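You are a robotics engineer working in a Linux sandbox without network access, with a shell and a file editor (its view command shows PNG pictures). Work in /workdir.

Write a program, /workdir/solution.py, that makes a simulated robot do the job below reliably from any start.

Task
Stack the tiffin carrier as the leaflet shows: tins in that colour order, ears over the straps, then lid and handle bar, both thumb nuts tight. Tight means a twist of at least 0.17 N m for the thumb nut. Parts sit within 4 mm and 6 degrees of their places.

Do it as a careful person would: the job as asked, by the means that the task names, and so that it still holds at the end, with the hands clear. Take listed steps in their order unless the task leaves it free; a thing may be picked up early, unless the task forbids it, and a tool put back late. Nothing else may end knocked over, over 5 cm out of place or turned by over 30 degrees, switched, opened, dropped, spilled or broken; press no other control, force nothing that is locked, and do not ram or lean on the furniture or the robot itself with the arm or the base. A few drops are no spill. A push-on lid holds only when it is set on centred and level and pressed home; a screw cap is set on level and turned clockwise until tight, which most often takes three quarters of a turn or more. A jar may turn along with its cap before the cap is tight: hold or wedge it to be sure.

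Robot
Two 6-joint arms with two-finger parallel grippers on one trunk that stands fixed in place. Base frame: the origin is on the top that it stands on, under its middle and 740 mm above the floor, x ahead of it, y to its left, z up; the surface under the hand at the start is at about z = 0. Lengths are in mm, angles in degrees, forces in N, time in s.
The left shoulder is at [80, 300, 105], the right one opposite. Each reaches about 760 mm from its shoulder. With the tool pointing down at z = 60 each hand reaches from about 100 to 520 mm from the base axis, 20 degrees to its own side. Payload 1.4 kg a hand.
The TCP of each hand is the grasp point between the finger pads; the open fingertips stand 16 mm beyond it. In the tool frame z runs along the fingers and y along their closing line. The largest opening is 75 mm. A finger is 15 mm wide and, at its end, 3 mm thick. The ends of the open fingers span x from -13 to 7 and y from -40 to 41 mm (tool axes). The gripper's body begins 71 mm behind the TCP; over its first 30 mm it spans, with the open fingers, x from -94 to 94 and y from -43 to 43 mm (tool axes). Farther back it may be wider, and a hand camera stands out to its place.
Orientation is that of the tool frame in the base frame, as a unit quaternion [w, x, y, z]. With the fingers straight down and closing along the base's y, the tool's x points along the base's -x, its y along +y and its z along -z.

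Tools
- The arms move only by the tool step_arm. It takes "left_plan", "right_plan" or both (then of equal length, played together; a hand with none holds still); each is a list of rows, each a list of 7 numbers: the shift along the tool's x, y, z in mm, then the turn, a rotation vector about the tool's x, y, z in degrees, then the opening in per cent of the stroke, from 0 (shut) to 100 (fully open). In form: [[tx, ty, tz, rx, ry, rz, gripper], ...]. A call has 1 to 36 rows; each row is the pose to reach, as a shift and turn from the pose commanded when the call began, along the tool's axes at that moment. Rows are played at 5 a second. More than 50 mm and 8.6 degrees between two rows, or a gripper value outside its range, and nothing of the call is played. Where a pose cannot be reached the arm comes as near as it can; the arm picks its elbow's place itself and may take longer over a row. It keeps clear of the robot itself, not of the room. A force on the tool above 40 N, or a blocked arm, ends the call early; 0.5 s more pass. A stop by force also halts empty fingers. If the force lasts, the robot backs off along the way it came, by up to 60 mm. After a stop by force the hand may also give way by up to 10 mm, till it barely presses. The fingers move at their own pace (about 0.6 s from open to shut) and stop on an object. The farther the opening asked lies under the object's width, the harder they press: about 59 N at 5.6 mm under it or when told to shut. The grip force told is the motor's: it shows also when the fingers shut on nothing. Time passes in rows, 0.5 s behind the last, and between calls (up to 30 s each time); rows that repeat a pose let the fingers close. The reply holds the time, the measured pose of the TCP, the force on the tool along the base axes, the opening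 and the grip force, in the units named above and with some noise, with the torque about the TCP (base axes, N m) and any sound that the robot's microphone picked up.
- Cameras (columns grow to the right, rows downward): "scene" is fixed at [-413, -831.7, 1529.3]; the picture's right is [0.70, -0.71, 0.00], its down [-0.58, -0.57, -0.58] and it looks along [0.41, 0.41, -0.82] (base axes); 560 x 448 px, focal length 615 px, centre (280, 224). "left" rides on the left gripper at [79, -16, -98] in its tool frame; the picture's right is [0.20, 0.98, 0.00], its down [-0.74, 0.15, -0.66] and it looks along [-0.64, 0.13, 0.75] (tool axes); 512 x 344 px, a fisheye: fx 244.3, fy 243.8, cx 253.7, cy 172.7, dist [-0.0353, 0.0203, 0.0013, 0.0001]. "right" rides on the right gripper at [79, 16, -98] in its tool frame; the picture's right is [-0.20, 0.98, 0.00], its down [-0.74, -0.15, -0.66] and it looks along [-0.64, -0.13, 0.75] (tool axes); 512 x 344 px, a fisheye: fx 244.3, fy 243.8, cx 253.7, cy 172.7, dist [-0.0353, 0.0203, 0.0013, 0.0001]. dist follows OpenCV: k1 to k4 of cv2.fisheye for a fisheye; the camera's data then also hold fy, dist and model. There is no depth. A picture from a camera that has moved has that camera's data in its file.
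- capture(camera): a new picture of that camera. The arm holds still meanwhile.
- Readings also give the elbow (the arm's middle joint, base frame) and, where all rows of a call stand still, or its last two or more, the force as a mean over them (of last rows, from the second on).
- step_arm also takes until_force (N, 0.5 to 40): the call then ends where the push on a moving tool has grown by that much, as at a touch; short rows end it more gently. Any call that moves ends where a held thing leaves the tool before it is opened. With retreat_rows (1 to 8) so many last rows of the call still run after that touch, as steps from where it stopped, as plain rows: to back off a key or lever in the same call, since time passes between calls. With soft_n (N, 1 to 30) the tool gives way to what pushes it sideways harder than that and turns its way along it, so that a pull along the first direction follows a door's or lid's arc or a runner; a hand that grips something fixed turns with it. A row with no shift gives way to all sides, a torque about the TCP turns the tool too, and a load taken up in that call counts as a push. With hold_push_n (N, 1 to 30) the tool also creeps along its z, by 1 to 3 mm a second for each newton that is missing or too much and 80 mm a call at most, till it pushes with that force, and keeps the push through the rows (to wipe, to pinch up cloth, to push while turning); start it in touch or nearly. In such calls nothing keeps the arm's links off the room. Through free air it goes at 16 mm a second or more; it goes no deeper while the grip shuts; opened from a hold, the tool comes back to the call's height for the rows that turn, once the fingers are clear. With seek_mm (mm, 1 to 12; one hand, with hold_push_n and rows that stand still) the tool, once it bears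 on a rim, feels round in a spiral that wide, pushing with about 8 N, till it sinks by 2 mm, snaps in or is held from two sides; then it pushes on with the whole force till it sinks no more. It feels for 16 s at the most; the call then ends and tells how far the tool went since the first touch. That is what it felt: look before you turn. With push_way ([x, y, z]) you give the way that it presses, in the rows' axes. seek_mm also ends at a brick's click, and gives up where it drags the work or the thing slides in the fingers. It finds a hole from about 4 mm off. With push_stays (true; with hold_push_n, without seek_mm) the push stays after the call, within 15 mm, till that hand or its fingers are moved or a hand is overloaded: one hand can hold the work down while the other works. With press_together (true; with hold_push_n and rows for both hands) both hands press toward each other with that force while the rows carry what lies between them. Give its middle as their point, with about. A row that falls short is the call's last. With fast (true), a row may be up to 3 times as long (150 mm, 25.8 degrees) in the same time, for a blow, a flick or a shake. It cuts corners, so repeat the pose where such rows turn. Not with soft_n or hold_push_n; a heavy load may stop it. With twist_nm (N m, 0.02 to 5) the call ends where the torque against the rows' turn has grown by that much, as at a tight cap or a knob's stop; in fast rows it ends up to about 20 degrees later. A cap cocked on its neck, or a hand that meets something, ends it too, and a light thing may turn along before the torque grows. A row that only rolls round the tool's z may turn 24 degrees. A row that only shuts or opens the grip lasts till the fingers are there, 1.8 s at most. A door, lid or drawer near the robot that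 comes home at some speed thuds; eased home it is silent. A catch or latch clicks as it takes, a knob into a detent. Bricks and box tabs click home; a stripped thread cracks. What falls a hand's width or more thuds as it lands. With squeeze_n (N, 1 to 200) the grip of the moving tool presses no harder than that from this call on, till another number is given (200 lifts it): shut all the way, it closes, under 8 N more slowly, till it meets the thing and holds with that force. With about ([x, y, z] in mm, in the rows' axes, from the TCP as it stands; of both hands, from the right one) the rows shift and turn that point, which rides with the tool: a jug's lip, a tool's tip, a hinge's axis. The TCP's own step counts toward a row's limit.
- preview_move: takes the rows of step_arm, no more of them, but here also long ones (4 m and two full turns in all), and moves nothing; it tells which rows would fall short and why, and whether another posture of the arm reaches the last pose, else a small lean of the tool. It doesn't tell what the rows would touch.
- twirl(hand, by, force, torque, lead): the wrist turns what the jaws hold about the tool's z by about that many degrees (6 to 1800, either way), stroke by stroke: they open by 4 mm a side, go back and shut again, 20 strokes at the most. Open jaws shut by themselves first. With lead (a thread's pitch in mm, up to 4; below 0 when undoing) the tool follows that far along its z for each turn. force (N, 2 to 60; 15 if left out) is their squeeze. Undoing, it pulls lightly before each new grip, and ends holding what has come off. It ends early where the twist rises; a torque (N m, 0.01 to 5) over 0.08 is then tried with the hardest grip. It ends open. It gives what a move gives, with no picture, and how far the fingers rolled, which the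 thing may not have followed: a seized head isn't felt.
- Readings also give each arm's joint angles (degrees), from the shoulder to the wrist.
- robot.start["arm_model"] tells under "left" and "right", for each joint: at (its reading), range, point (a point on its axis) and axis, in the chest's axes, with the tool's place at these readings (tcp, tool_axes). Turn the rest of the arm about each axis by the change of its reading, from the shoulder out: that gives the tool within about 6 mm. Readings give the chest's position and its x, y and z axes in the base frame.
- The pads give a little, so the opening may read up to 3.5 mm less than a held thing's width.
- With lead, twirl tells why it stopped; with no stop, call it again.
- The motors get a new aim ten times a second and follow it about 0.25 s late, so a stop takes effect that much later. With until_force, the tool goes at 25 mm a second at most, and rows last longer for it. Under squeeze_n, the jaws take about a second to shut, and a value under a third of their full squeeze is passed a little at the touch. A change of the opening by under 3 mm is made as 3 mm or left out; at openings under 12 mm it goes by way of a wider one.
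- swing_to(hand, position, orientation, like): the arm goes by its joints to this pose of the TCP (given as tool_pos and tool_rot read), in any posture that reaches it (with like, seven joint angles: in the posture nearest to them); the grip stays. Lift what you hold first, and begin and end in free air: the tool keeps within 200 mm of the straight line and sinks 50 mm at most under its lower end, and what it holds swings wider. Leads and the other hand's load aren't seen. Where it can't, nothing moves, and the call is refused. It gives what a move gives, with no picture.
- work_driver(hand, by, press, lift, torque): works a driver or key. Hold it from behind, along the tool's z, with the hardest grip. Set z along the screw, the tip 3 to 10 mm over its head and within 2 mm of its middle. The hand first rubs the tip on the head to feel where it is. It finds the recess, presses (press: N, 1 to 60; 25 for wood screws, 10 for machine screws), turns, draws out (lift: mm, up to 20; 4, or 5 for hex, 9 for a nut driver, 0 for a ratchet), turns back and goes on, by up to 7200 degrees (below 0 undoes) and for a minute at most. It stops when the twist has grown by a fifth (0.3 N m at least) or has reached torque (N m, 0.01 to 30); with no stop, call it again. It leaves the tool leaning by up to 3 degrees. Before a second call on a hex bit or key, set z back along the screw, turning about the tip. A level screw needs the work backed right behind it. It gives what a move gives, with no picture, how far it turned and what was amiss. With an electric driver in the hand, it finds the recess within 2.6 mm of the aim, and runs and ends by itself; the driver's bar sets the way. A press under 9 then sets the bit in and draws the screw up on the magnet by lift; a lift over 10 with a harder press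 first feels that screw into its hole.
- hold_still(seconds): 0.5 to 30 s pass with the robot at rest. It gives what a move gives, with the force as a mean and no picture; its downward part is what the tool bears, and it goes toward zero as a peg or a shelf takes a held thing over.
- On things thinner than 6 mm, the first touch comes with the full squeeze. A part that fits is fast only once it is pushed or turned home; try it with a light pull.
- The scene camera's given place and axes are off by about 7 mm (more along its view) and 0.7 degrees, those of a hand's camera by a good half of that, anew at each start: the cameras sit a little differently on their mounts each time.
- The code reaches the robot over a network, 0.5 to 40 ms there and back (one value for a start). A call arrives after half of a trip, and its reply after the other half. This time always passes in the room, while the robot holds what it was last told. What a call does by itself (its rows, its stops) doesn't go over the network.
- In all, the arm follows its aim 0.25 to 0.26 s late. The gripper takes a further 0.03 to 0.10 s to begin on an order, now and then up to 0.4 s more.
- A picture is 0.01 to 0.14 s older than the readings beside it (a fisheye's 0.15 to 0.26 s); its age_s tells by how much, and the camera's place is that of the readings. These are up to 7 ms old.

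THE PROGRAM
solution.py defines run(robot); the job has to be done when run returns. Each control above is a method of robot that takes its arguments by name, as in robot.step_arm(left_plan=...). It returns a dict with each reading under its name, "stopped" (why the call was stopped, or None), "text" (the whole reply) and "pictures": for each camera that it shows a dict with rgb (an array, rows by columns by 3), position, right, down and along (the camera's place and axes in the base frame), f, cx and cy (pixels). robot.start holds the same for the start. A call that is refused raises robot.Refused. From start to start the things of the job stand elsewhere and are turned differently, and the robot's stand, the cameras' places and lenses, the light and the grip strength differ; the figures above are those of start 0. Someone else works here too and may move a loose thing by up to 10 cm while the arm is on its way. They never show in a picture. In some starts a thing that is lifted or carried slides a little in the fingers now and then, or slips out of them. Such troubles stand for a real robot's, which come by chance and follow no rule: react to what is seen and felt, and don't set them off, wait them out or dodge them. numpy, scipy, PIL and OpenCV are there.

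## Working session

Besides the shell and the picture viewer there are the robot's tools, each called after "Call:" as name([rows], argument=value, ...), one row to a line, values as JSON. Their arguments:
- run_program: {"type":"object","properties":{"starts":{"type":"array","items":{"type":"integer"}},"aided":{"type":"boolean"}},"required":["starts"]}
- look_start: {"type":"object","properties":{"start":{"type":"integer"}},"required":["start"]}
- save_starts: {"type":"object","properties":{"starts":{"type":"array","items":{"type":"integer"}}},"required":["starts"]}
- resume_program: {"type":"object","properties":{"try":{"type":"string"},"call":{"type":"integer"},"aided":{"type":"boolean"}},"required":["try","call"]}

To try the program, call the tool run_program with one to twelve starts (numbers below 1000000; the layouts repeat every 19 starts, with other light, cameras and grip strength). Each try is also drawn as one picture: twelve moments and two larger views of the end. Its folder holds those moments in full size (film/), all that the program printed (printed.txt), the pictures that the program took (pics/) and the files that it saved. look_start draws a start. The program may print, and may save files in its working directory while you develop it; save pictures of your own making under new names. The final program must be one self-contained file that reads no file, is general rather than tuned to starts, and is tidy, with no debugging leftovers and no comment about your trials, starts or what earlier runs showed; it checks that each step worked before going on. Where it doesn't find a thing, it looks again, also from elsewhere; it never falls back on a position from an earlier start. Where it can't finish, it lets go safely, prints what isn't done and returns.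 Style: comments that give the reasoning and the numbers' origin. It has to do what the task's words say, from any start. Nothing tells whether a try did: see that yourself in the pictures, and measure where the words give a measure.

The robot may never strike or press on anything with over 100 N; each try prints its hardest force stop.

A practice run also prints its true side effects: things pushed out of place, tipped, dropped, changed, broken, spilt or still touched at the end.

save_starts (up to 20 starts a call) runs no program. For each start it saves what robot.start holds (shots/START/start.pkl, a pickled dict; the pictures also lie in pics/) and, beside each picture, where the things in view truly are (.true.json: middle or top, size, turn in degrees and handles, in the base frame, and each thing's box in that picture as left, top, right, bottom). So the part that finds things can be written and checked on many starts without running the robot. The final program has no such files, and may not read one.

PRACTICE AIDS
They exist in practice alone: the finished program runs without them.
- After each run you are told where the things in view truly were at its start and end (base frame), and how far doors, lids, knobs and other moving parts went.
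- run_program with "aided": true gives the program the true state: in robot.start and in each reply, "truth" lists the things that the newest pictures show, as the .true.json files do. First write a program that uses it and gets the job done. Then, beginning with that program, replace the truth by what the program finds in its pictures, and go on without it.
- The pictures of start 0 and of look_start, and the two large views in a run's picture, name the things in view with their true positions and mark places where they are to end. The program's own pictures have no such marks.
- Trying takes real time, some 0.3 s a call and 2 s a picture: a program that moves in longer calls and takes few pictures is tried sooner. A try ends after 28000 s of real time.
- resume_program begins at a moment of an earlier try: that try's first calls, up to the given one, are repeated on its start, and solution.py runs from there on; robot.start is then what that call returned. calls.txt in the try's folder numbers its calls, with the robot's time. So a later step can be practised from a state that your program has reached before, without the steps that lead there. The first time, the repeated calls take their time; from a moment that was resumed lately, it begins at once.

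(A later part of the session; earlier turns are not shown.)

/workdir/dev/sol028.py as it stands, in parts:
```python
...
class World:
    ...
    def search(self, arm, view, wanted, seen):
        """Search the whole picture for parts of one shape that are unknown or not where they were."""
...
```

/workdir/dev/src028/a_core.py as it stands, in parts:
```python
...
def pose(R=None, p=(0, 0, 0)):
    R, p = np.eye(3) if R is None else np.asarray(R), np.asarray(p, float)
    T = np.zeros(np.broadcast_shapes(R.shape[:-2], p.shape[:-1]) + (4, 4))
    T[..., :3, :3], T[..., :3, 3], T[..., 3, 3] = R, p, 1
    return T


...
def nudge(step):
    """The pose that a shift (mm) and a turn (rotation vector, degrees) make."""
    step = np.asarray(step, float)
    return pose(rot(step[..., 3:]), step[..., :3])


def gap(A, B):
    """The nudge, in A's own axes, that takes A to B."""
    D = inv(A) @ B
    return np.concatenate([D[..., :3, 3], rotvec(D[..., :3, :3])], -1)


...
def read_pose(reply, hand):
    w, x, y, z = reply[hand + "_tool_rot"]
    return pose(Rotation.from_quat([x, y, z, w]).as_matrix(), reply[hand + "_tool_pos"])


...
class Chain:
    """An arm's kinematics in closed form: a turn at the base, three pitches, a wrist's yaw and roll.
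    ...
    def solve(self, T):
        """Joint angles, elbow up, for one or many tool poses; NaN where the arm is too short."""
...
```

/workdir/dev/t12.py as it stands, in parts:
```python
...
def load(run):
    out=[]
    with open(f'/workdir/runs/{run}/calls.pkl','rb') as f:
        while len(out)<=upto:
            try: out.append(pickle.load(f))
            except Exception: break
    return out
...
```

View /tmp/a.jpg

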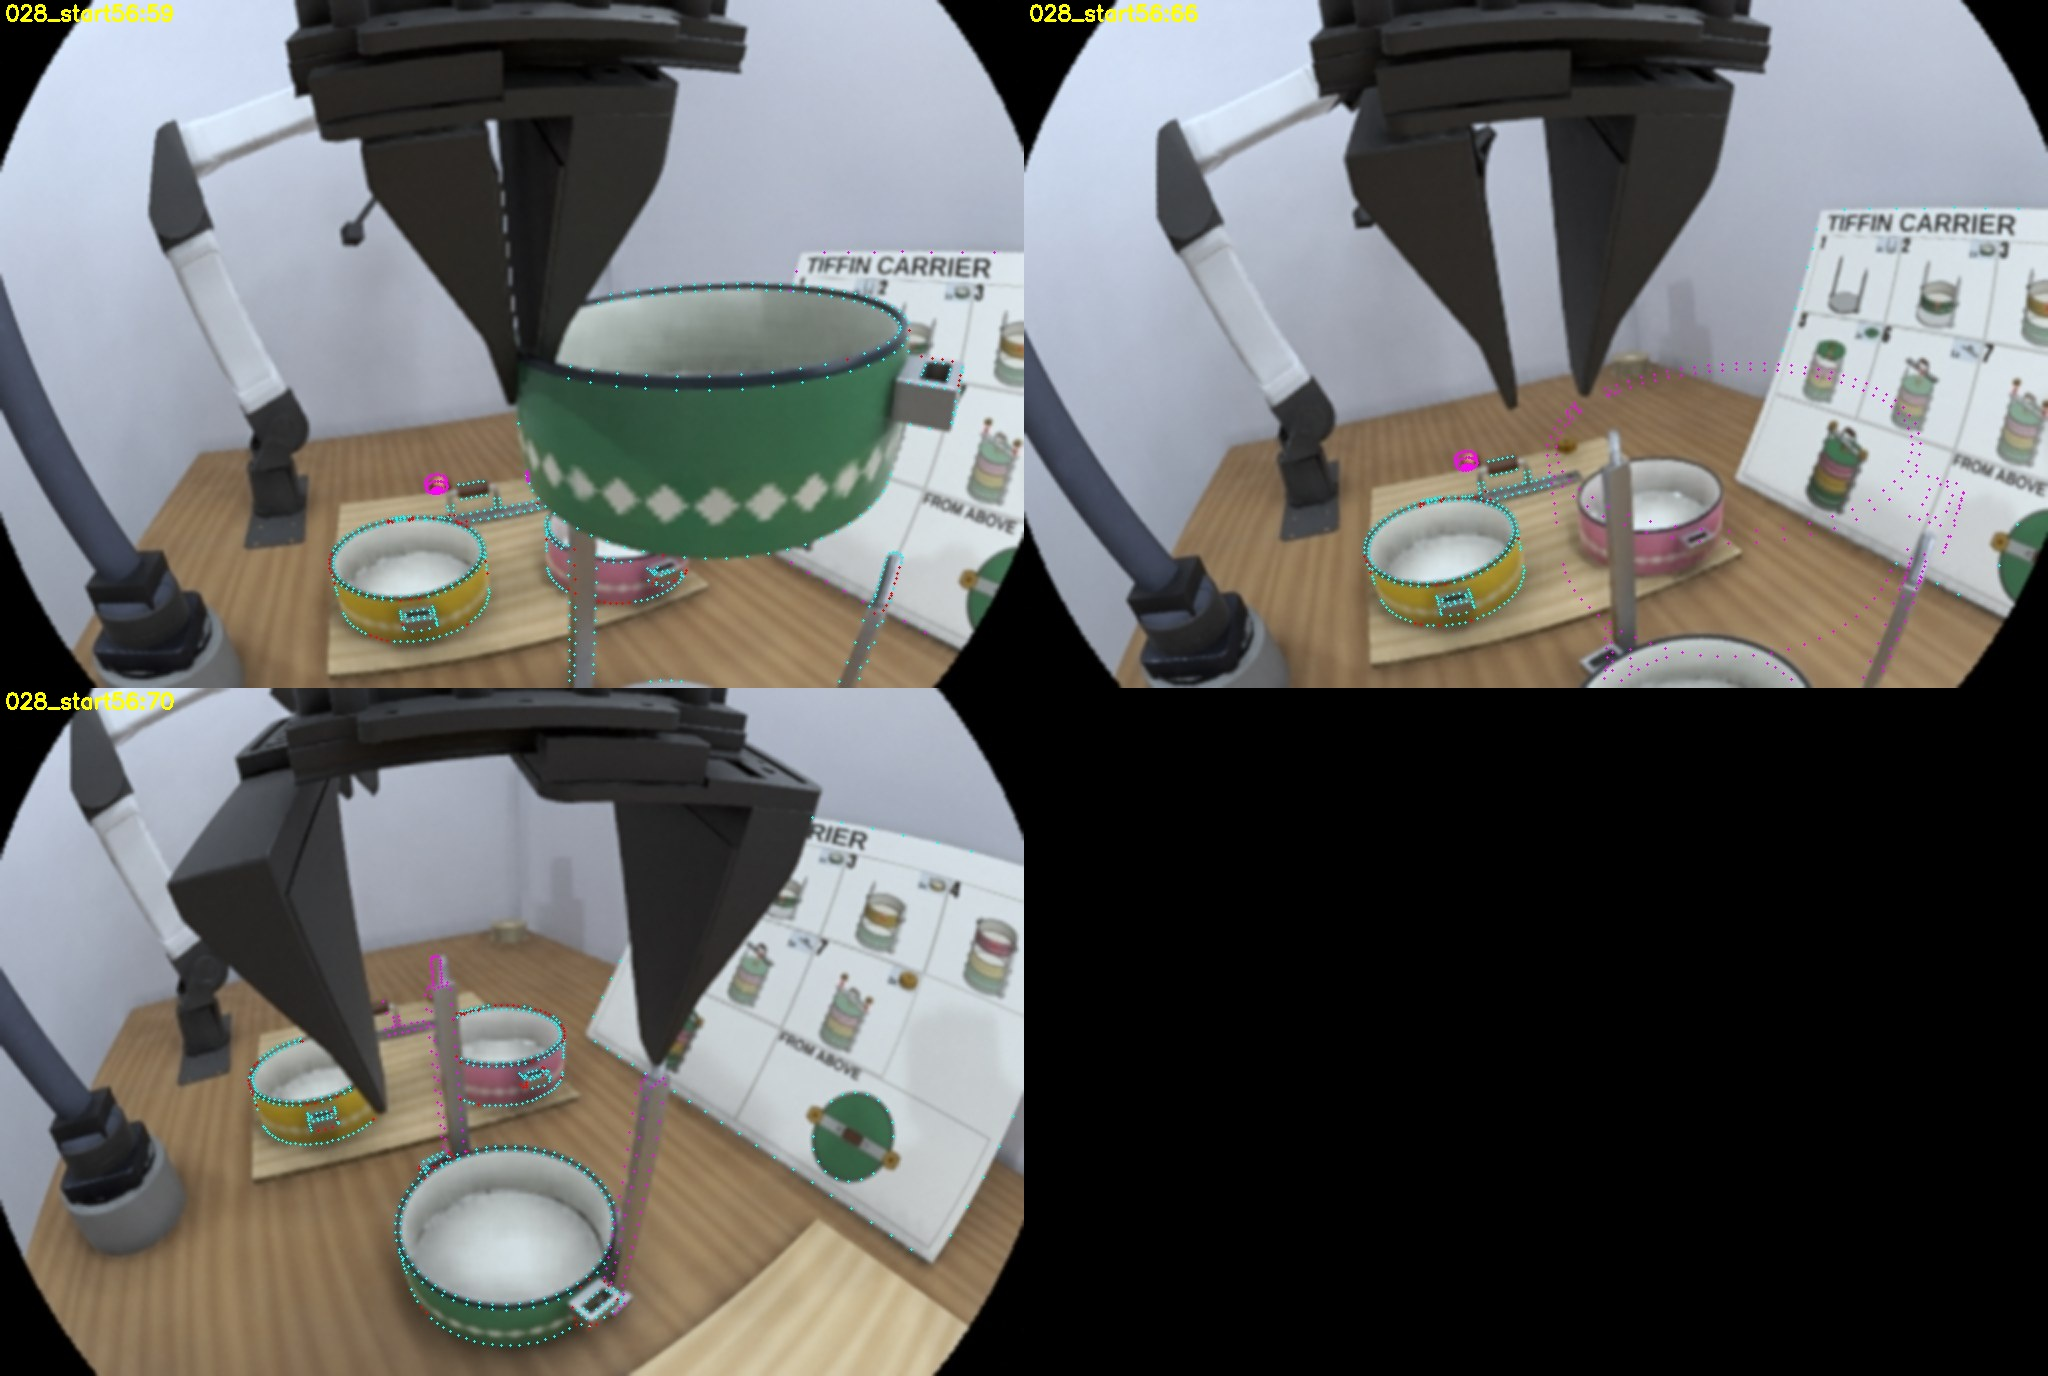

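```bash
cd /workdir; cat src/c_view.py src/d_find.py
```

```text
# ---------------------------------------------------------------- pictures

def traits(rgb):
    """Per colour, how much it is what each kind of edge has on its inner side (ANY has no such trait)."""
    r, g, b = rgb[..., 0], rgb[..., 1], rgb[..., 2]
    top, low = np.maximum(np.maximum(r, g), b), np.minimum(np.minimum(r, g), b)
    # The constants in the divisors keep the grain of dark pixels from passing for colour.
    light = 0.5 * np.log(np.maximum(r + g + b, 0) + 30)
    gold = np.minimum(r, g)
    return np.stack([0 * r, -light, light, (low - top) / (top + 20),
                     np.maximum(g - np.maximum(r, b), 0) / (g + 20), (gold - b) / (gold + 20)], -1)


def contrast(inner, outer, kind):
    """How well the colours on an edge's two sides suit its kind: about 0.1 or more at a clear edge."""
    kind = np.broadcast_to(kind, inner.shape[:-1])
    signed = np.take_along_axis(traits(inner) - traits(outer), kind[..., None], -1)[..., 0]
    plain = np.abs(inner - outer).sum(-1) / ((inner + outer).sum(-1) + 60)
    return np.where(kind == ANY, plain, signed)


# A finger in the tool frame, measured in the other hand's pictures: at each z, the x of its back edge
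# and its thickness. Its front edge, on the camera's side, runs straight.
FINGER = [(16, -5, 2.5), (-10, -30, 6.5), (-35, -62, 16), (-42, -94, 19), (-62, -94, 22)]
FINGER_FRONT = 7.0


def finger_hulls(opening):
    """Convex pieces of the gripper in the tool frame, as its own and the other hand's camera show it."""
    hulls = [[[x, y, z] for x in (-94, 7) for y in (-48, 48) for z in (-62, -110)]]
    for side in (-1, 1):
        for piece in (FINGER[:2], FINGER[1:3], FINGER[2:]):
            hulls.append([[x, side * (opening / 2 + y), z] for z, back, thick in piece
                          for x in (back, FINGER_FRONT) for y in (0, thick)])
    return [np.array(h, float) for h in hulls]


class View:
    """One picture of a hand camera. T is the camera's pose in the base frame, as best known."""

    def __init__(self, picture, gain=1.0):
        self.rgb = cv2.GaussianBlur(picture["rgb"].astype(np.float32) * np.float32(gain), (0, 0), 0.6)
        self.focal = np.array([picture["f"], picture["fy"]])
        self.centre = np.array([picture["cx"], picture["cy"]])
        self.bend = np.r_[np.asarray(picture["dist"])[::-1], 1.0]
        axes = np.array([picture["right"], picture["down"], picture["along"]]).T
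        self.T = pose(Rotation.from_matrix(axes).as_matrix(), picture["position"])
        rows, columns = np.indices(self.rgb.shape[:2])
        # The lens's image circle ends about 262 px from the centre.
        self.free = (np.hypot(columns - self.centre[0], rows - self.centre[1]) < 256).astype(np.uint8)
        self.free[:3] = self.free[-3:] = self.free[:, :3] = self.free[:, -3:] = 0

    def mask_gripper(self, mount, opening):
        for hull in finger_hulls(opening):
            corners = apply(inv(mount), hull)
            for face in ConvexHull(corners).simplices:
                rim = np.concatenate([np.linspace(corners[face[i - 1]], corners[face[i]], 6) for i in range(3)])
                outline = np.round(self.pixels(rim)).astype(np.int32)
                cv2.fillPoly(self.free, [outline], 0)
                cv2.polylines(self.free, [outline], True, 0, 4)

    def pixels(self, points):
        """Where points given in the camera's own frame show."""
        off = np.maximum(np.hypot(points[..., 0], points[..., 1]), 1e-9)
        angle = np.arctan2(off, points[..., 2])
        scale = angle * np.polyval(self.bend, np.minimum(angle, 1.6) ** 2) / off
        return points[..., :2] * scale[..., None] * self.focal + self.centre

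    def project(self, points):
        return self.pixels((np.asarray(points, float) - self.T[:3, 3]) @ self.T[:3, :3])

    def on_level(self, uv, z):
        """The point at height z that a pixel shows; NaN above the horizon."""
        m = (np.asarray(uv, float) - self.centre) / self.focal
        angle = bent = np.maximum(np.linalg.norm(m, axis=-1, keepdims=True), 1e-9)
        for _ in range(5):
            angle = bent / np.polyval(self.bend, angle ** 2)
        ray = np.concatenate([m * np.sin(angle) / bent, np.cos(angle)], -1) @ self.T[:3, :3].T
        reach = (z - self.T[2, 3]) / ray[..., 2:]
        return self.T[:3, 3] + ray * np.where(reach > 0, reach, np.nan)

    def shows(self, uv):
        at = np.clip(np.round(np.nan_to_num(uv)), 0, np.array(self.free.shape[::-1]) - 1).astype(int)
        return self.free[at[..., 1], at[..., 0]] > 0

    def colours(self, uv, how=cv2.INTER_LINEAR):
        spots = np.asarray(uv, np.float32).reshape(-1, 2)
        grid = np.pad(spots, ((0, 1024 - len(spots) % 1024), (0, 0))).reshape(-1, 1024, 2)
        found = cv2.remap(self.rgb, grid, None, how, borderMode=cv2.BORDER_REPLICATE)
        return found.reshape(-1, 3)[:len(spots)].reshape(np.shape(uv)[:-1] + (3,))

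    def patch(self, T, rows):
        """The colours at those of a part's points that the picture shows."""
        uv = self.project(apply(T, rows[:, :3]))
        return self.colours(uv)[self.shows(uv)]

    def lay(self, rows, T):
        """Pixels and outward picture normals of edge samples of a part at T (one pose or many)."""
        M = inv(self.T) @ T
        uv, ahead, off = (self.pixels(apply(M, rows[:, :3] + 0.1 * step))
                          for step in (0, rows[:, 3:6], rows[:, 6:9]))
        normal = unit(ahead - uv)[..., ::-1] * [1, -1]
        return uv, normal * np.where(((off - uv) * normal).sum(-1, keepdims=True) < 0, -1, 1)

    def slopes(self, rows, T, normal):
        """How far (px, outward) each edge sample moves for each component of a nudge of its part."""
        uv = self.project(apply(T, rows[:, None, :3] + 0.01 * np.vstack([np.zeros(3), np.eye(3)])))
        shift = ((uv[:, 1:] - uv[:, :1]) * normal[:, None]).sum(-1) / 0.01
        return np.c_[shift, np.radians(np.cross(rows[:, :3], shift))]

    def rate(self, rows, uv, normal, width):
        """Per edge sample, from 0 to 1, whether the picture has such an edge within width pixels."""
        fit = contrast(self.colours(uv - width * normal), self.colours(uv + width * normal), rows[:, 9].astype(int))
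        return np.clip(fit / 0.2, -0.3, 1) * self.shows(uv)

    def trace(self, kinds, uv, normal, reach):
        """For each edge sample the offset (px, outward) of the likeliest edge near it, and its strength."""
        steps = np.arange(-reach - 2, reach + 2.1, 0.5)
        spots = uv[:, None] + steps[:, None] * normal[:, None]
        beside = (normal[:, ::-1] * [1, -1])[:, None]
        profile = sum(self.colours(spots + k * beside, cv2.INTER_CUBIC) for k in (-1, 0, 1)) / 3
        slope = np.linalg.norm(profile[:, 4:-2] - profile[:, 2:-4], axis=-1)
        suits = np.clip(np.max([share * contrast(profile[:, :-6], profile[:, 6:], kind) for kind, share in kinds], 0) / 0.06, 0, 1)
        strength = (slope / (slope + 12) * suits)[:, 1:-1]
        before, here, after = slope[:, :-2], slope[:, 1:-1], slope[:, 2:]
        offset = steps[4:-4] + 0.25 * (after - before) / np.maximum(2 * here - before - after, 1e-6)
        strength = strength * ((here >= before) & (here > after)) * self.shows(spots[:, 4:-4])
        best = np.argmax(strength * np.exp(-(steps[4:-4] / reach) ** 2), axis=1)[:, None]
        return np.take_along_axis(offset, best, 1)[:, 0], np.take_along_axis(strength, best, 1)[:, 0]


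# ---------------------------------------------------------------- finding parts in a picture

class Sighting:
    """A part's pose as fitted to one picture's edges.

    T: the pose; weight: how firmly the edges fix a nudge of it (inverse covariance); pull: the nudge that they
    would still make but for the expectation; count: edge samples in view; share: how many of them were found.
    """

    def __init__(self, view, shape, T, spread, blockers, reaches=(6, 4, 3, 2, 2), expected=None, lenient=False):
        expected = T if expected is None else expected
        stiffness = np.linalg.inv(spread)
        self.T, self.count, self.share, self.merit = T, 0, 0.0, 0.0
        for reach in reaches:
            rows, uv, normal = in_view(view, shape, self.T, blockers)
            if len(rows) < 10:
                return
            # A lenient fit is for a part that is known to be there, but may have any colour behind it.
            kinds = [(rows[:, 9:].astype(int), 1)] + lenient * [(ANY, 0.6)]
            offset, strength = view.trace(kinds, uv, normal, reach)
            slopes = view.slopes(rows, self.T, normal)
            sure = rows[:, 9] != ANY
            back, step = gap(self.T, expected), np.zeros(6)
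            # The band in which edges count narrows from pass to pass, so that strangers drop out.
            for band in np.linspace(reach / 2, max(reach / 5, 0.5), 5):
                # 0.35 px is the scatter of a clear edge about the fitted outline.
                trust = strength * np.where(sure, 1, 0.4) / (1 + ((offset - slopes @ step) / band) ** 2) ** 2 / 0.35 ** 2
                self.weight = slopes.T @ (slopes * trust[:, None])
                step = np.linalg.solve(self.weight + stiffness, slopes.T @ (trust * offset) + stiffness @ back)
            self.T = self.T @ nudge(step)
        left = offset - slopes @ step
        self.pull = np.linalg.solve(self.weight + 1e-4 * np.eye(6), slopes.T @ (trust * left))
        self.rows, self.found = rows, (np.abs(left) < 0.9) & (strength > 0.2)
        groups = [self.found[group] for group in shape.groups(rows)]
        self.count = sum(map(len, groups))
        # Two samples are allowed each group, so that one of which little shows doesn't decide.
        self.share = min((group.sum() + 2) / (len(group) + 2) for group in groups)
        self.merit = (strength * np.exp(-(left / 0.7) ** 2) * np.where(sure, 1, 0.4)).sum() / np.where(sure, 1, 0.4).sum()

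    def turn(self, degrees):
        """Restate it for the part turned about its own axis by an angle that doesn't change its look."""
        self.T = self.T @ upright(0 * UP, degrees)
        back = carry(upright(0 * UP, -degrees))
        self.weight, self.pull = back @ self.weight @ back.T, back @ self.pull
        self.rows[:, :3] = self.rows[:, :3] @ back[:3, :3].T


def in_view(view, shape, T, blockers):
    """The edge samples of a part at T that the picture should show, with their pixels and normals."""
    eye = apply(inv(T), view.T[:3, 3])
    rows = shape.edges(eye)
    uv, normal = view.lay(rows, T)
    keep = view.shows(uv)
    if keep.any():
        points = apply(T, rows[:, :3])
        for solid in shape.solids:
            keep &= ~solid.hides(eye, rows[:, :3], -0.3)
        for solid in blockers:
            keep &= ~solid.hides(view.T[:3, 3], points, 0.4)
    return rows[keep], uv[keep], normal[keep]


def best_of(view, rows, poses, width, count=1):
    """The poses at which the picture has most of these edges."""
    score = view.rate(rows, *view.lay(rows, poses), width).sum(-1)
    return poses[np.argsort(-score)[:count]]


def fit_near(view, shape, T, doubt, blockers, lenient=False):
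    """The best fit of a part that is at T but for this doubt (a covariance); None if too little of it shows."""
    rows, _, normal = in_view(view, shape, T, blockers)
    telling = rows[np.any(shape.groups(rows), axis=0)]
    if len(telling) < 18:
        return None
    slopes = view.slopes(rows, T, normal)
    blur = np.sqrt(((slopes @ doubt) * slopes).sum(1).max())
    loose = 4 * doubt + spread_of(1, 0.5, 0.3, 1)
    best = Sighting(view, shape, T, loose, blockers, (8, 6, 4, 3, 2, 2) if blur > 2 else (4, 3, 2, 2), T, lenient)

    def or_better(guesses):
        others = [Sighting(view, shape, guess, loose, blockers, (4, 3, 2, 2), T, lenient) for guess in guesses]
        return max(best, *others, key=lambda sighting: sighting.merit * min(sighting.count, len(telling)))

    if best.share < 0.85 and blur > 1:
        tries = T @ nudge(CHANCE.multivariate_normal(np.zeros(6), 2 * doubt, 2000, check_valid="ignore"))
        best = or_better(best_of(view, telling[::1 + len(telling) // 100], tries, 1.8, 4))
    if lenient and shape is TIN:
        # A grip turns a tin by some degrees. Its rim fits at any turn: only the sides of an ear tell which it is.
        ears = rows[(np.abs(rows[:, 0]) > 61) & (np.abs(rows[:, 7]) > 0.9)]
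        best = or_better(best_of(view, ears, best.T @ upright(0 * UP, np.arange(-15, 15, 0.25)), 1.5))
    return best if best.count >= 18 else None


def outline_peaks(view, shape, level, middle, span, count):
    """Scores and places of the best matches of a part's outline, as it lies level with its underside at `level`.

    The picture is redrawn as seen from above, where the outline has the same size everywhere.
    """
    pitch, rows = 1.25, shape.outline
    steps = np.arange(-span - 80, span + 80, pitch)
    spots = np.stack([*np.meshgrid(middle[0] + steps, middle[1] + steps), np.zeros((len(steps),) * 2)], -1)
    spots[..., 2] = level + rows[0, 2]
    uv = view.project(spots).astype(np.float32)
    top = traits(cv2.remap(view.rgb, uv, None, cv2.INTER_LINEAR)).astype(np.float32)
    shown = view.shows(uv)
    slopes = {}
    for kind in set(rows[:, 9].astype(int)):
        smooth = cv2.GaussianBlur(top[..., kind], (0, 0), 0.7)
        dx, dy = (cv2.Sobel(smooth, cv2.CV_32F, *order, scale=1 / 8) for order in ((1, 0), (0, 1)))
        # Any edge that is clearly above the grain (0.012 a pixel) counts alike; only its direction matters.
        scale = shown / (np.hypot(dx, dy) + np.float32(0.012))
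        slopes[kind] = dx * scale, dy * scale

    @lru_cache(maxsize=None)
    def answer(kind, angle):
        way = flat(angle).astype(np.float32)
        agree = np.maximum(-(slopes[kind][0] * way[0] + slopes[kind][1] * way[1]), 0) ** 3
        return np.pad(cv2.dilate(agree, np.ones((5, 5), np.uint8))[::2, ::2], 40)

    size, peaks = (len(steps) + 1) // 2, []
    for yaw in np.arange(0, 180, 4.0) if shape is BAR else [0.0]:
        score = np.zeros((size, size), np.float32)
        for row in rows:
            column, line_ = np.round(spin(2, yaw)[:2] @ row[:3] / pitch / 2).astype(int) + 40
            angle = round((heading(row[6:9]) + yaw) / 22.5) % 16 * 22.5
            score += answer(int(row[9]), angle)[line_:line_ + size, column:column + size]
        score = cv2.blur(score, (2, 2)) / len(rows)
        for at in np.argwhere((score > 0.15) & (score == cv2.dilate(score, np.ones((9, 9), np.uint8)))):
            peaks.append((float(score[tuple(at)]), upright([*spots[tuple(2 * at)][:2] - pitch, level], yaw)))
    return distinct(peaks, count)


def distinct(peaks, count):
    """The best few of scored poses that lie at different places."""
    kept = []
    for score, T in sorted(peaks, key=lambda peak: -peak[0]):
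        if len(kept) < count and all(apart(T[:3, 3], other[:3, 3]) > 20 for _, other in kept):
            kept.append((score, T))
    return kept


def spread_of(level, height, lean, turn):
    """Covariance of a nudge from its standard deviations: across, upward (mm), in tilt and in turn (degrees)."""
    return np.diag(np.array([level, level, height, lean, lean, turn], float) ** 2)


def work_out(view, shape, T, blockers):
    """The sighting that a match of the outline at T leads to, with the part's turn or tilt settled."""
    if shape is NUT:
        return work_out_nut(view, T[:3, 3], blockers)
    if shape not in (TIN, FRAME):
        return Sighting(view, shape, T, spread_of(20, 20, 4, 10), blockers, (10, 8, 6, 4, 3, 2, 2))
    # The round outline first, then the turn at which ears or straps show best. The frame stands on the table.
    height, lean = (20, 4) if shape is TIN else (3, 0.4)
    T = Sighting(view, shape, T, spread_of(20, height, lean, 0.1), blockers, (8, 5, 3)).T
    turns = [T @ upright(0 * UP, yaw) for yaw in np.arange(0, 180, 2.0)]
    rated = [view.rate(*in_view(view, shape, turn, ()), 1.5) for turn in turns]
    best = np.argsort([-(score - 0.3).sum() for score in rated])[:3]
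    seen = [Sighting(view, shape, turns[i], spread_of(20, height, lean, 10), blockers, (4, 3, 2, 2)) for i in best]
    if shape is FRAME:
        seen += filter(None, [fit_near(view, shape, turns[best[0]], spread_of(1, 2, 0.4, 2), blockers)])
    return max(seen, key=lambda sighting: sighting.merit)


def brass_peaks(view):
    """Where patches of brass of a nut's size are. Wood has under 0.3 of that trait, brass about 0.55."""
    _, _, stats, middles = cv2.connectedComponentsWithStats((traits(view.rgb)[..., BRASS] > 0.41) * view.free)
    points = view.on_level(middles, 14.0)
    area = stats[:, cv2.CC_STAT_AREA] * (np.linalg.norm(points - view.T[:3, 3], axis=1) / view.focal[0]) ** 2
    # A nut shows 290 square mm from the side and 560 at most.
    return [(1.0, upright(point)) for point in points[(area > 200) & (area < 800)]]


def work_out_nut(view, middle, blockers):
    """A nut may lie any way up: its shadow for each way is laid over the patch, and the best ones are fitted."""
    eye, index = view.T[:3, 3], np.arange(160)
    span = 17 * view.focal[0] / np.linalg.norm(middle - eye)
    uv = view.project(middle) + np.mgrid[-1:1:25j, -1:1:25j].reshape(2, -1).T * span
    behind = view.on_level(uv, -30.0)
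    brass = np.clip((traits(view.colours(uv))[:, BRASS] - 0.39) / 0.1, -1, 1)
    # Axes spread evenly over the sphere, by the golden angle.
    axes = spin(2, 137.5 * index) @ spin(1, np.degrees(np.arccos(1 - 2 * index / index[-1])))
    poses = pose(axes, middle - axes @ NUT.MIDDLE)
    cover = [brass[np.any([solid.moved(T).hides(eye, behind, 0) for solid in NUT.solids], axis=0)].sum() for T in poses]
    guesses = []
    for T in poses[np.argsort(cover)[:-50:-1]]:
        if all(T[:3, 2] @ other[:3, 2] < 0.88 for other in guesses):
            guesses.append(T)
    seen = [Sighting(view, NUT, T, spread_of(3, 3, 20, 0.1), blockers, (4, 3, 2, 2)) for T in guesses[:10]]
    # From the side, a flipped nut looks much the same, but one upside down is unlikely.
    return max(seen, key=lambda sighting: sighting.merit * sighting.share - 0.08 * (tilt(sighting.T) > 105))


def leaflet_peaks(view):
    """The likeliest places of the leaflet, which stands at the back of the table and faces the robot."""
    x, y, yaw = np.mgrid[420:640:10, -400:400:10, -24:25:6].reshape(3, -1)
    poses = upright(np.c_[x, y, 0 * x], yaw)
    poses = poses[view.shows(view.project((poses @ LEAFLET.SHEET @ [*LEAFLET.LID_AT, 0, 1])[:, :3]))]
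    return [(1.0, T) for T in best_of(view, LEAFLET.outline[::2], poses, 5, 3)] if len(poses) else []
```

```bash
cd /workdir; cat > dev/t20.py <<'EOF'
import glob,re,collections,sys,numpy as np
st=collections.defaultdict(list)
for f in sorted(glob.glob('/workdir/runs/%s*/dev.txt'%sys.argv[1])):
    L=[l for l in open(f,errors='ignore')]
    for i,l in enumerate(L):
        m=re.search(r'settle (\d+) \[(.*)\]',l)
        if m:
            nxt=L[i+1].split()[2:4]; prv=L[i-1].split()[2:4]
            k=('take '+nxt[1]) if nxt[0]=='closed' else 'steady' if nxt[0]=='press' else 'wrench' if nxt[0]=='twist' else 'lower' if prv[0]=='near' else 'bring '+prv[1] if prv[0]=='REL' else 'other'
            v=np.array(m[2].split(),float); st[k].append((int(m[1]),np.linalg.norm(v[:3]),np.linalg.norm(v[3:])))
for k,v in st.items():
    v=np.array(v); print(k,len(v),'calls mean %.1f, =11: %d'%(v[:,0].mean(),(v[:,0]==11).sum()),'miss',np.percentile(v[:,1],[50,90,100]).round(1),'turn',np.percentile(v[:,2],[50,90,100]).round(1))
EOF
python3 dev/t20.py 028; grep -a -A1 " press F" runs/028*/dev.txt | grep -v "^--" | sed 's/runs.028_start//; s/.dev.txt//; s/ T \[.*q / q /' | paste - - | cut -c1-190
```

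```text
take tin 34 calls mean 1.1, =11: 0 miss [1.3 1.8 1.9] turn [0.3 0.4 0.6]
bring tin 33 calls mean 7.2, =11: 13 miss [2.4 4.4 5.9] turn [0.6 1.2 1.5]
lower 40 calls mean 3.5, =11: 3 miss [1.  1.2 1.4] turn [0.3 0.5 0.6]
take lid 10 calls mean 2.2, =11: 0 miss [0.9 1.1 1.2] turn [0.2 0.3 0.4]
bring lid 10 calls mean 1.9, =11: 0 miss [1.9 2.3 2.3] turn [0.4 0.6 0.7]
take handle 11 calls mean 1.5, =11: 0 miss [1.4 1.7 1.8] turn [0.3 0.4 0.4]
bring bar 10 calls mean 7.5, =11: 4 miss [2.4 4.6 5.5] turn [0.7 1.  1.2]
take thumb 36 calls mean 3.3, =11: 4 miss [1.  1.5 4. ] turn [0.2 0.4 0.6]
bring nut 21 calls mean 1.0, =11: 0 miss [1.7 2.3 2.5] turn [0.4 0.7 0.9]
steady 24 calls mean 5.4, =11: 10 miss [ 1.8 55.5 57.7] turn [ 0.3 10.8 11.5]
wrench 48 calls mean 5.2, =11: 16 miss [1.  4.1 6.6] turn [0.3 0.5 0.9]
other 25 calls mean 2.8, =11: 0 miss [1.  2.  2.3] turn [0.2 0.5 0.6]
38:737 1142s press F [-0.9, 0.8, 9.5] q [ 12   5   3 -29  10   0] 	38-737 1142s [-1.41 -2.49 -4.09] lean 23.8280383779165
38:911 1299s press F [-1.7, 1.5, 7.2] q [-64  27 -20 -44  -8 -88] 	38-911 1299s [ 0.94  1.63 -5.62] lean 35.39895794597783
41:746 1169s press F [0.4, -1.2, 10.1] q [ 17   4   7 -34  -4 -49] 	41-746 1169s [-2.77 -1.22 -3.26] lean 28.368518675516867
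41:851 1268s press F [-0.5, 0.9, 7.9] q [-39  18   5 -78 -19  30] 	41-851 1268s [ 3.81  4.67 -5.79] lean 58.211722205662866
42:745 1171s press F [-0.2, 1.7, 8.8] q [-64  13  -1 -44  22  98] 	42-745 1171s [-6.69  1.90 -7.64] lean 36.860464159927744
42:812 1243s press F [1.1, -1.3, 10.7] q [ -42    6   37 -115  -39   57] 	42-812 1243s [-1.55  2.26 -5.35] lean 72.79435774793393
44:835 1202s press F [0.5, 0.6, 6.4] q [ 10 -33  33 -27   0 -50] 	44-835 1202s [-7.04 -3.03 -5.42] lean 28.44263160981197
44:938 1300s press F [2.1, -3.0, 11.3] q [-55  29 -16 -57  -3  58] 	44-938 1300s [ 1.61 -6.50 -5.22] lean 45.384120977297414
45:722 1144s press F [0.8, -2.0, 9.6] q [-54  31 -18 -60  -8 -56] 	45-722 1144s [ 2.07  5.39 -5.05] lean 48.08741775266924
45:813 1235s press F [1.1, -0.9, 9.8] q [-40  33 -14 -75 -28  49] 	45-813 1235s [ 2.88  6.72 -4.16] lean 59.037781558541994
46:748 1137s press F [0.3, -1.5, 11.7] q [-58   8   4 -38   3 -75] 	46-748 1137s [ 0.51  5.85 -6.57] lean 27.541575230811276
46:835 1224s press F [-1.2, -0.9, 7.9] q [-32  11   7 -56 -28  38] 	46-835 1224s [ 3.47  6.89 -5.38] lean 46.10370388554071
48:934 1362s press F [0.4, -1.1, 11.5] q [ 26   8   3 -35   0 -68] 	48-934 1362s [-0.55 -2.54 -3.48] lean 26.303926659225482
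48:1006 1434s press F [0.3, -0.8, 9.9] q [-35  10   6 -55 -11  46] 	48-1006 1434s [-2.32  1.31 -4.34] lean 41.875942214675206
49:757 1117s press F [1.4, 1.3, 9.8] q [ 21 -11  18 -35   2 -37] 	49-757 1117s [-4.53 -0.94 -4.66] lean 25.189108966337216
49:862 1219s press F [-2.8, 4.1, 7.2] q [-63  28 -21 -34   0 -80] 	49-862 1219s [ 2.77  0.02 -4.40] lean 29.48415402333552
49:887 1281s press F [-2.3, 2.8, -0.4] q [-65  16  -5 -62   4 -74] 	49-887 1281s [ 12.63 -10.17  60.23] lean 40.797450280774825
49:955 1376s press F [-1.0, -0.6, 2.0] q [-56   9   6 -75  11  46] 	49-955 1376s [ 13.19 -10.84  48.47] lean 49.6169091478713
49:1023 1471s press F [0.9, -1.1, 2.1] q [-49  11   3 -69   1  68] 	49-1023 1471s [ 17.26 -12.07  54.87] lean 43.5480787299137
49:1093 1567s press F [0.4, -0.8, 1.2] q [-46   9  12 -80   1  90] 	49-1093 1567s [ 16.43 -15.03  50.86] lean 48.10964427394089
50:736 1182s press F [0.3, -0.4, 12.2] q [-41  12  -1 -33   4  95] 	50-736 1182s [-0.17  3.12 -5.31] lean 26.471297545821727
50:823 1268s press F [-1.5, 0.3, 11.5] q [-29  27 -16 -31 -40  16] 	50-823 1268s [-0.21  1.29 -5.69] lean 44.55707978734057
51:737 1159s press F [1.2, 0.2, 8.6] q [ 15 -16  23 -30   7 -47] 	51-737 1159s [-1.39 -3.50 -3.14] lean 23.61267173905236
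51:813 1237s press F [1.5, -1.0, 11.1] q [-47  19  -4 -55 -23  32] 	51-813 1237s [ 0.19  3.25 -4.91] lean 46.785742139707594
54:695 1046s press F [0.1, -0.4, 8.5] q [ 16 -18  26 -30  -1 -67] 	54-695 1046s [-3.43 -1.75 -3.27] lean 24.825622195284524
54:816 1156s press F [-2.6, 3.0, 7.3] q [-53   9   8 -61  -7  67] 	54-816 1156s [-0.41  1.40 -5.19] lean 41.38766793505533
```

```bash
cd /workdir; cat > dev/t21.py <<'EOF'
# miss between commanded and measured pose at the end of each call
import glob,sys,pickle,numpy as np
exec(open('/workdir/src/a_core.py').read())
out=[]
for d in sorted(glob.glob('/workdir/runs/%s*'%sys.argv[1])):
    f=open(d+'/calls.pkl','rb'); cmd={'left':None,'right':None}; n=-1
    while True:
        try: name,kw,r=pickle.load(f)
        except EOFError: break
        n+=1
        if name=='start': ch={h:Chain(r,h) for h in cmd}
        if 'refused' in r: print(d[-8:],n,name,r['refused'][:100]); continue
        if name=='swing_to':
            w,x,y,z=kw['orientation']; cmd[kw['hand']]=pose(Rotation.from_quat([x,y,z,w]).as_matrix(),kw['position'])
        if r.get('stopped'):
            if 'twist' not in r['stopped'] and 'left the tool' not in r['stopped']: print(d[-8:],n,name,r['stopped'][:100])
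            if name!='step_arm': print(d[-8:],n,name,r['stopped'][:100])
            for h in cmd:
                if h in r['stopped'].split(':')[0] or h+'_plan' in kw: cmd[h]=None
            continue
        if name=='step_arm':
            for h in cmd:
                if h+'_plan' in kw and cmd[h] is not None:
                    cmd[h]=cmd[h]@nudge(kw[h+'_plan'][-1][:6]); M=read_pose(r,h)
                    dq=ch[h].solve(cmd[h])-ch[h].solve(M)
                    out.append((d[-8:],n,h,len(kw[h+'_plan']),np.linalg.norm(gap(M,cmd[h])[:3]),np.abs(dq).max(),np.argmax(np.abs(dq))))
a=np.array([o[4:6] for o in out]); print(np.percentile(a,[50,90,99],axis=0))
for o in sorted(out,key=lambda o:-o[5]):
    if o[5]>2.6 and o[3]!=6: print(o[:4],'%.0f %.1f j%d'%(o[4],o[5],o[6]+1))
EOF
export OMP_NUM_THREADS=1; python3 dev/t21.py 028 | head -40
```

```text
_start38 554 step_arm stopped in row 9 (right hand): the torque grew by the amount asked; the commanded pose is now the me
_start38 724 step_arm stopped in row 3 (right hand): the torque grew by the amount asked; the commanded pose is now the me
_start41 544 step_arm stopped in row 16 (right hand): the torque grew by the amount asked; the commanded pose is now the m
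_start41 732 step_arm stopped in row 10 (right hand): the torque grew by the amount asked; the commanded pose is now the m
_start42 526 step_arm stopped in row 8 (right hand): the torque grew by the amount asked; the commanded pose is now the me
_start42 724 step_arm stopped in row 6 (right hand): the torque grew by the amount asked; the commanded pose is now the me
_start44 638 step_arm stopped in row 14 (right hand): the torque grew by the amount asked; the commanded pose is now the m
_start44 823 step_arm stopped in row 5 (right hand): the torque grew by the amount asked; the commanded pose is now the me
_start45 511 step_arm stopped in row 13 (right hand): the torque grew by the amount asked; the commanded pose is now the m
_start45 706 step_arm stopped in row 3 (right hand): the torque grew by the amount asked; the commanded pose is now the me
_start46 546 step_arm stopped in row 3 (right hand): the torque grew by the amount asked; the commanded pose is now the me
_start46 724 step_arm stopped in row 3 (right hand): the torque grew by the amount asked; the commanded pose is now the me
_start48 750 step_arm stopped in row 16 (right hand): the torque grew by the amount asked; the commanded pose is now the m
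_start48 921 step_arm stopped in row 4 (right hand): the torque grew by the amount asked; the commanded pose is now the me
_start49 543 step_arm stopped in row 9 (right hand): the torque grew by the amount asked; the commanded pose is now the me
_start49 744 step_arm stopped in row 3 (right hand): the torque grew by the amount asked; the commanded pose is now the me
_start49 863 step_arm stopped in row 19 (left hand): the arm was blocked (hand on something outside); the commanded pose i
_start50 548 step_arm stopped in row 3 (right hand): the torque grew by the amount asked; the commanded pose is now the me
_start50 712 step_arm stopped in row 18 (right hand): the torque grew by the amount asked; the commanded pose is now the m
_start51 531 step_arm stopped in row 4 (right hand): the torque grew by the amount asked; the commanded pose is now the me
_start51 725 step_arm stopped in row 6 (right hand): the torque grew by the amount asked; the commanded pose is now the me
_start54 478 step_arm stopped in row 4 (right hand): the torque grew by the amount asked; the commanded pose is now the me
_start54 683 step_arm stopped in row 8 (right hand): the torque grew by the amount asked; the commanded pose is now the me
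[[ 3.96268703  0.92522193]
 [ 9.51847139  1.68213726]
 [16.08558794  3.05243068]]
('_start49', 1157, 'right', 1) 19 4.3 j5
('_start49', 1156, 'right', 1) 18 4.1 j5
('_start49', 1064, 'right', 1) 14 3.8 j5
('_start54', 871, 'right', 1) 2 3.8 j6
('_start38', 972, 'right', 1) 1 3.8 j6
('_start49', 1155, 'right', 1) 18 3.7 j5
('_start54', 800, 'left', 1) 13 3.7 j6
('_start42', 866, 'right', 1) 1 3.6 j6
('_start44', 853, 'left', 1) 4 3.6 j3
('_start50', 887, 'right', 1) 10 3.5 j6
('_start45', 868, 'right', 1) 6 3.5 j6
('_start50', 886, 'right', 1) 9 3.5 j6
('_start38', 971, 'right', 1) 2 3.5 j6
('_start54', 870, 'right', 1) 2 3.5 j6
```

```bash
cd /workdir; grep -a -A1 "settle 11" runs/028*/dev.txt | grep -v "^--" | sed 's/runs.028_start//; s/.dev.txt//' | paste - - | grep -a "twist\|thumb\|press" | cut -c1-100; grep -a "stand " runs/028*/dev.txt | sed 's/runs.028_start//; s/.dev.txt//; s/ stand.*fr / /' | awk '{$2=""; print}' | paste - -
```

```text
38:771 1173s settle 11 [-1.81 -3.12 -2.29  0.16 -0.21  0.05]	38-787 1185s twist [ 0.01  0.03  0.00 -
38:828 1219s settle 11 [-0.87 -3.77 -1.13  0.35 -0.17  0.16]	38-844 1231s twist [ 0.02  0.02  0.08  
38:860 1244s settle 11 [-1.32 -1.99 -1.84  0.06 -0.23  0.31]	38-876 1256s twist [ 0.02  0.10  0.02  
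38:892 1270s settle 11 [-0.71 -1.84 -2.02  0.05 -0.10  0.39]	38-897 1274s twist [0.17 0.38 0.38 0.36
41:831 1240s settle 11 [-1.36 -0.74 -0.62  0.14 -0.22 -0.06]	41-837 1245s twist [0.15 0.28 0.49 0.33
44:418 438s settle 11 [ 0.73 -3.44 -1.81  0.50  0.03  0.14]	44-419 440s closed thumb nut 22.1 56.7 [
44:668 879s settle 11 [1.28 1.09 0.82 0.02 0.01 0.09]	44-669 880s closed thumb nut 23.7 57.5 [ 2.28 
44:869 1232s settle 11 [-5.69  2.54 -2.31 -0.56 -0.69  0.16]	44-883 1242s twist [0.03 0.02 0.10 0.12
44:899 1255s settle 11 [-4.72  1.94 -1.88 -0.41 -0.64  0.04]	44-913 1265s twist [0.10 0.14 0.19 0.30
44:937 1298s settle 11 [-3.16 -2.23 -0.20  0.02 -0.39 -0.20]	44-938 1300s press F [2.1, -3.0, 11.3] 
45:549 814s settle 11 [-1.34 -0.61  1.93 -0.05 -0.25  0.08]	45-550 815s closed thumb nut 22.1 53.9 [
45:812 1233s settle 11 [ 1.82 -1.52  0.98  0.08  0.18 -0.11]	45-813 1235s press F [1.1, -0.9, 9.8] T
46:747 1135s settle 11 [-3.32  0.33 -0.60 -0.14 -0.28  0.05]	46-748 1137s press F [0.3, -1.5, 11.7] 
46:804 1185s settle 11 [-0.37 -0.42 -1.45  0.05  0.00 -0.03]	46-810 1190s twist [0.08 0.46 0.28 0.35
46:834 1222s settle 11 [ 1.51 -1.50  1.15  0.17  0.19 -0.06]	46-835 1224s press F [-1.2, -0.9, 7.9] 
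49:791 1148s settle 11 [ 0.10 -2.20 -0.87  0.13  0.00  0.04]	49-807 1161s twist [ 0.03  0.15  0.00  
49:823 1175s settle 11 [ 0.80 -2.53 -0.13  0.17  0.11 -0.08]	49-837 1186s twist [0.39 0.38 0.17 0.07
49:861 1217s settle 11 [-1.10 -2.23 -0.73  0.17 -0.10  0.08]	49-862 1219s press F [-2.8, 4.1, 7.2] T
49:886 1279s settle 11 [  8.50 -54.12  17.97  10.77   1.64  -1.45]	49-887 1281s press F [-2.3, 2.8, 
49:954 1374s settle 11 [39.74 39.62  7.92 -8.45  7.70  1.25]	49-955 1376s press F [-1.0, -0.6, 2.0] 
49:1022 1469s settle 11 [20.93 46.75 12.67 -9.78  3.64  0.41]	49-1023 1471s press F [0.9, -1.1, 2.1]
49:1092 1565s settle 11 [ -0.66  55.87   9.53 -10.96  -0.59   0.94]	49-1093 1567s press F [0.4, -0.8
50:735 1180s settle 11 [-0.08 -0.67 -2.67  0.25  0.21  0.08]	50-736 1182s press F [0.3, -0.4, 12.2] 
50:769 1212s settle 11 [ 0.35 -0.51 -0.87  0.18  0.01  0.04]	50-785 1224s twist [-0.01 -0.03 -0.07 -
50:801 1237s settle 11 [-1.24 -0.23 -1.22  0.05 -0.03 -0.37]	50-806 1242s twist [0.39 0.14 0.44 0.49
51:771 1191s settle 11 [-1.59  1.00 -0.41  0.24 -0.42 -0.22]	51-787 1203s twist [-0.00  0.05  0.08  
54:508 706s settle 11 [ 0.87  3.17 -1.38 -0.38  0.26 -0.34]	54-509 707s closed thumb nut 23.2 57.8 [
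54:729 1076s settle 11 [-0.86 -1.37 -4.43 -0.10 -0.36  0.30]	54-745 1088s twist [ 0.05  0.02  0.07  
54:761 1101s settle 11 [ 1.57 -1.19  0.52  0.02  0.13  0.08]	54-777 1113s twist [0.14 0.23 0.49 0.22
54:793 1126s settle 11 [ 4.90 -0.35  1.60  0.14  0.48 -0.11]	54-801 1132s twist [0.21 0.21 0.34 0.30
38:982  right [-0.03 0.06 -0.19 0.01 -0.03 -0.07]	38:982  left [ 0.09 -0.13 0.13 -0.01 -0.15 0.04]
41:917  right [ 0.03 0.15 -0.07 0.10 0.01 0.04]	41:917  left [ 0.00 -0.05 -0.20 0.12 -0.13 -0.05]
42:876  right [-0.02 -0.00 -0.04 -0.03 -0.10 -0.12]	42:876  left [-0.06 -0.01 -0.16 0.20 0.04 0.05]
44:1000  right [-0.04 -0.04 -0.11 0.03 -0.02 -0.10]	44:1000  left [-0.05 0.21 -0.03 -0.02 -0.20 -0.02]
45:878  right [-0.00 0.01 -0.18 -0.03 -0.16 -0.07]	45:878  left [-0.00 0.03 0.01 0.18 0.04 0.01]
46:894  right [-0.07 -0.08 -0.16 0.04 -0.14 -0.01]	46:894  left [-0.04 0.08 -0.19 0.04 -0.02 -0.03]
48:1080  right [ 0.06 -0.01 -0.14 -0.04 -0.12 -0.08]	48:1080  left [ 0.09 -0.08 -0.20 0.04 -0.11 -0.08]
49:1169  right [-0.02 -0.01 -0.14 -0.16 0.00 -0.06]	49:1169  left [-0.17 0.25 0.16 -0.12 0.12 0.14]
50:897  right [-0.06 0.03 -0.06 -0.12 0.03 -0.08]	50:897  left [ 0.09 -0.15 -0.10 -0.12 0.01 0.02]
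51:874  right [-0.08 -0.00 -0.06 0.03 -0.00 -0.11]	51:874  left [-0.11 0.11 0.13 0.17 0.22 -0.07]
54:882  right [-0.13 -0.12 -0.13 -0.02 -0.12 -0.09]	54:882  left [ 0.14 -0.18 -0.01 0.15 -0.19 -0.02]
56:95  right [ 0.02 -0.09 -0.13 0.01 -0.05 -0.02]	56:95  left [-0.06 0.02 0.00 -0.02 -0.05 -0.13]
```

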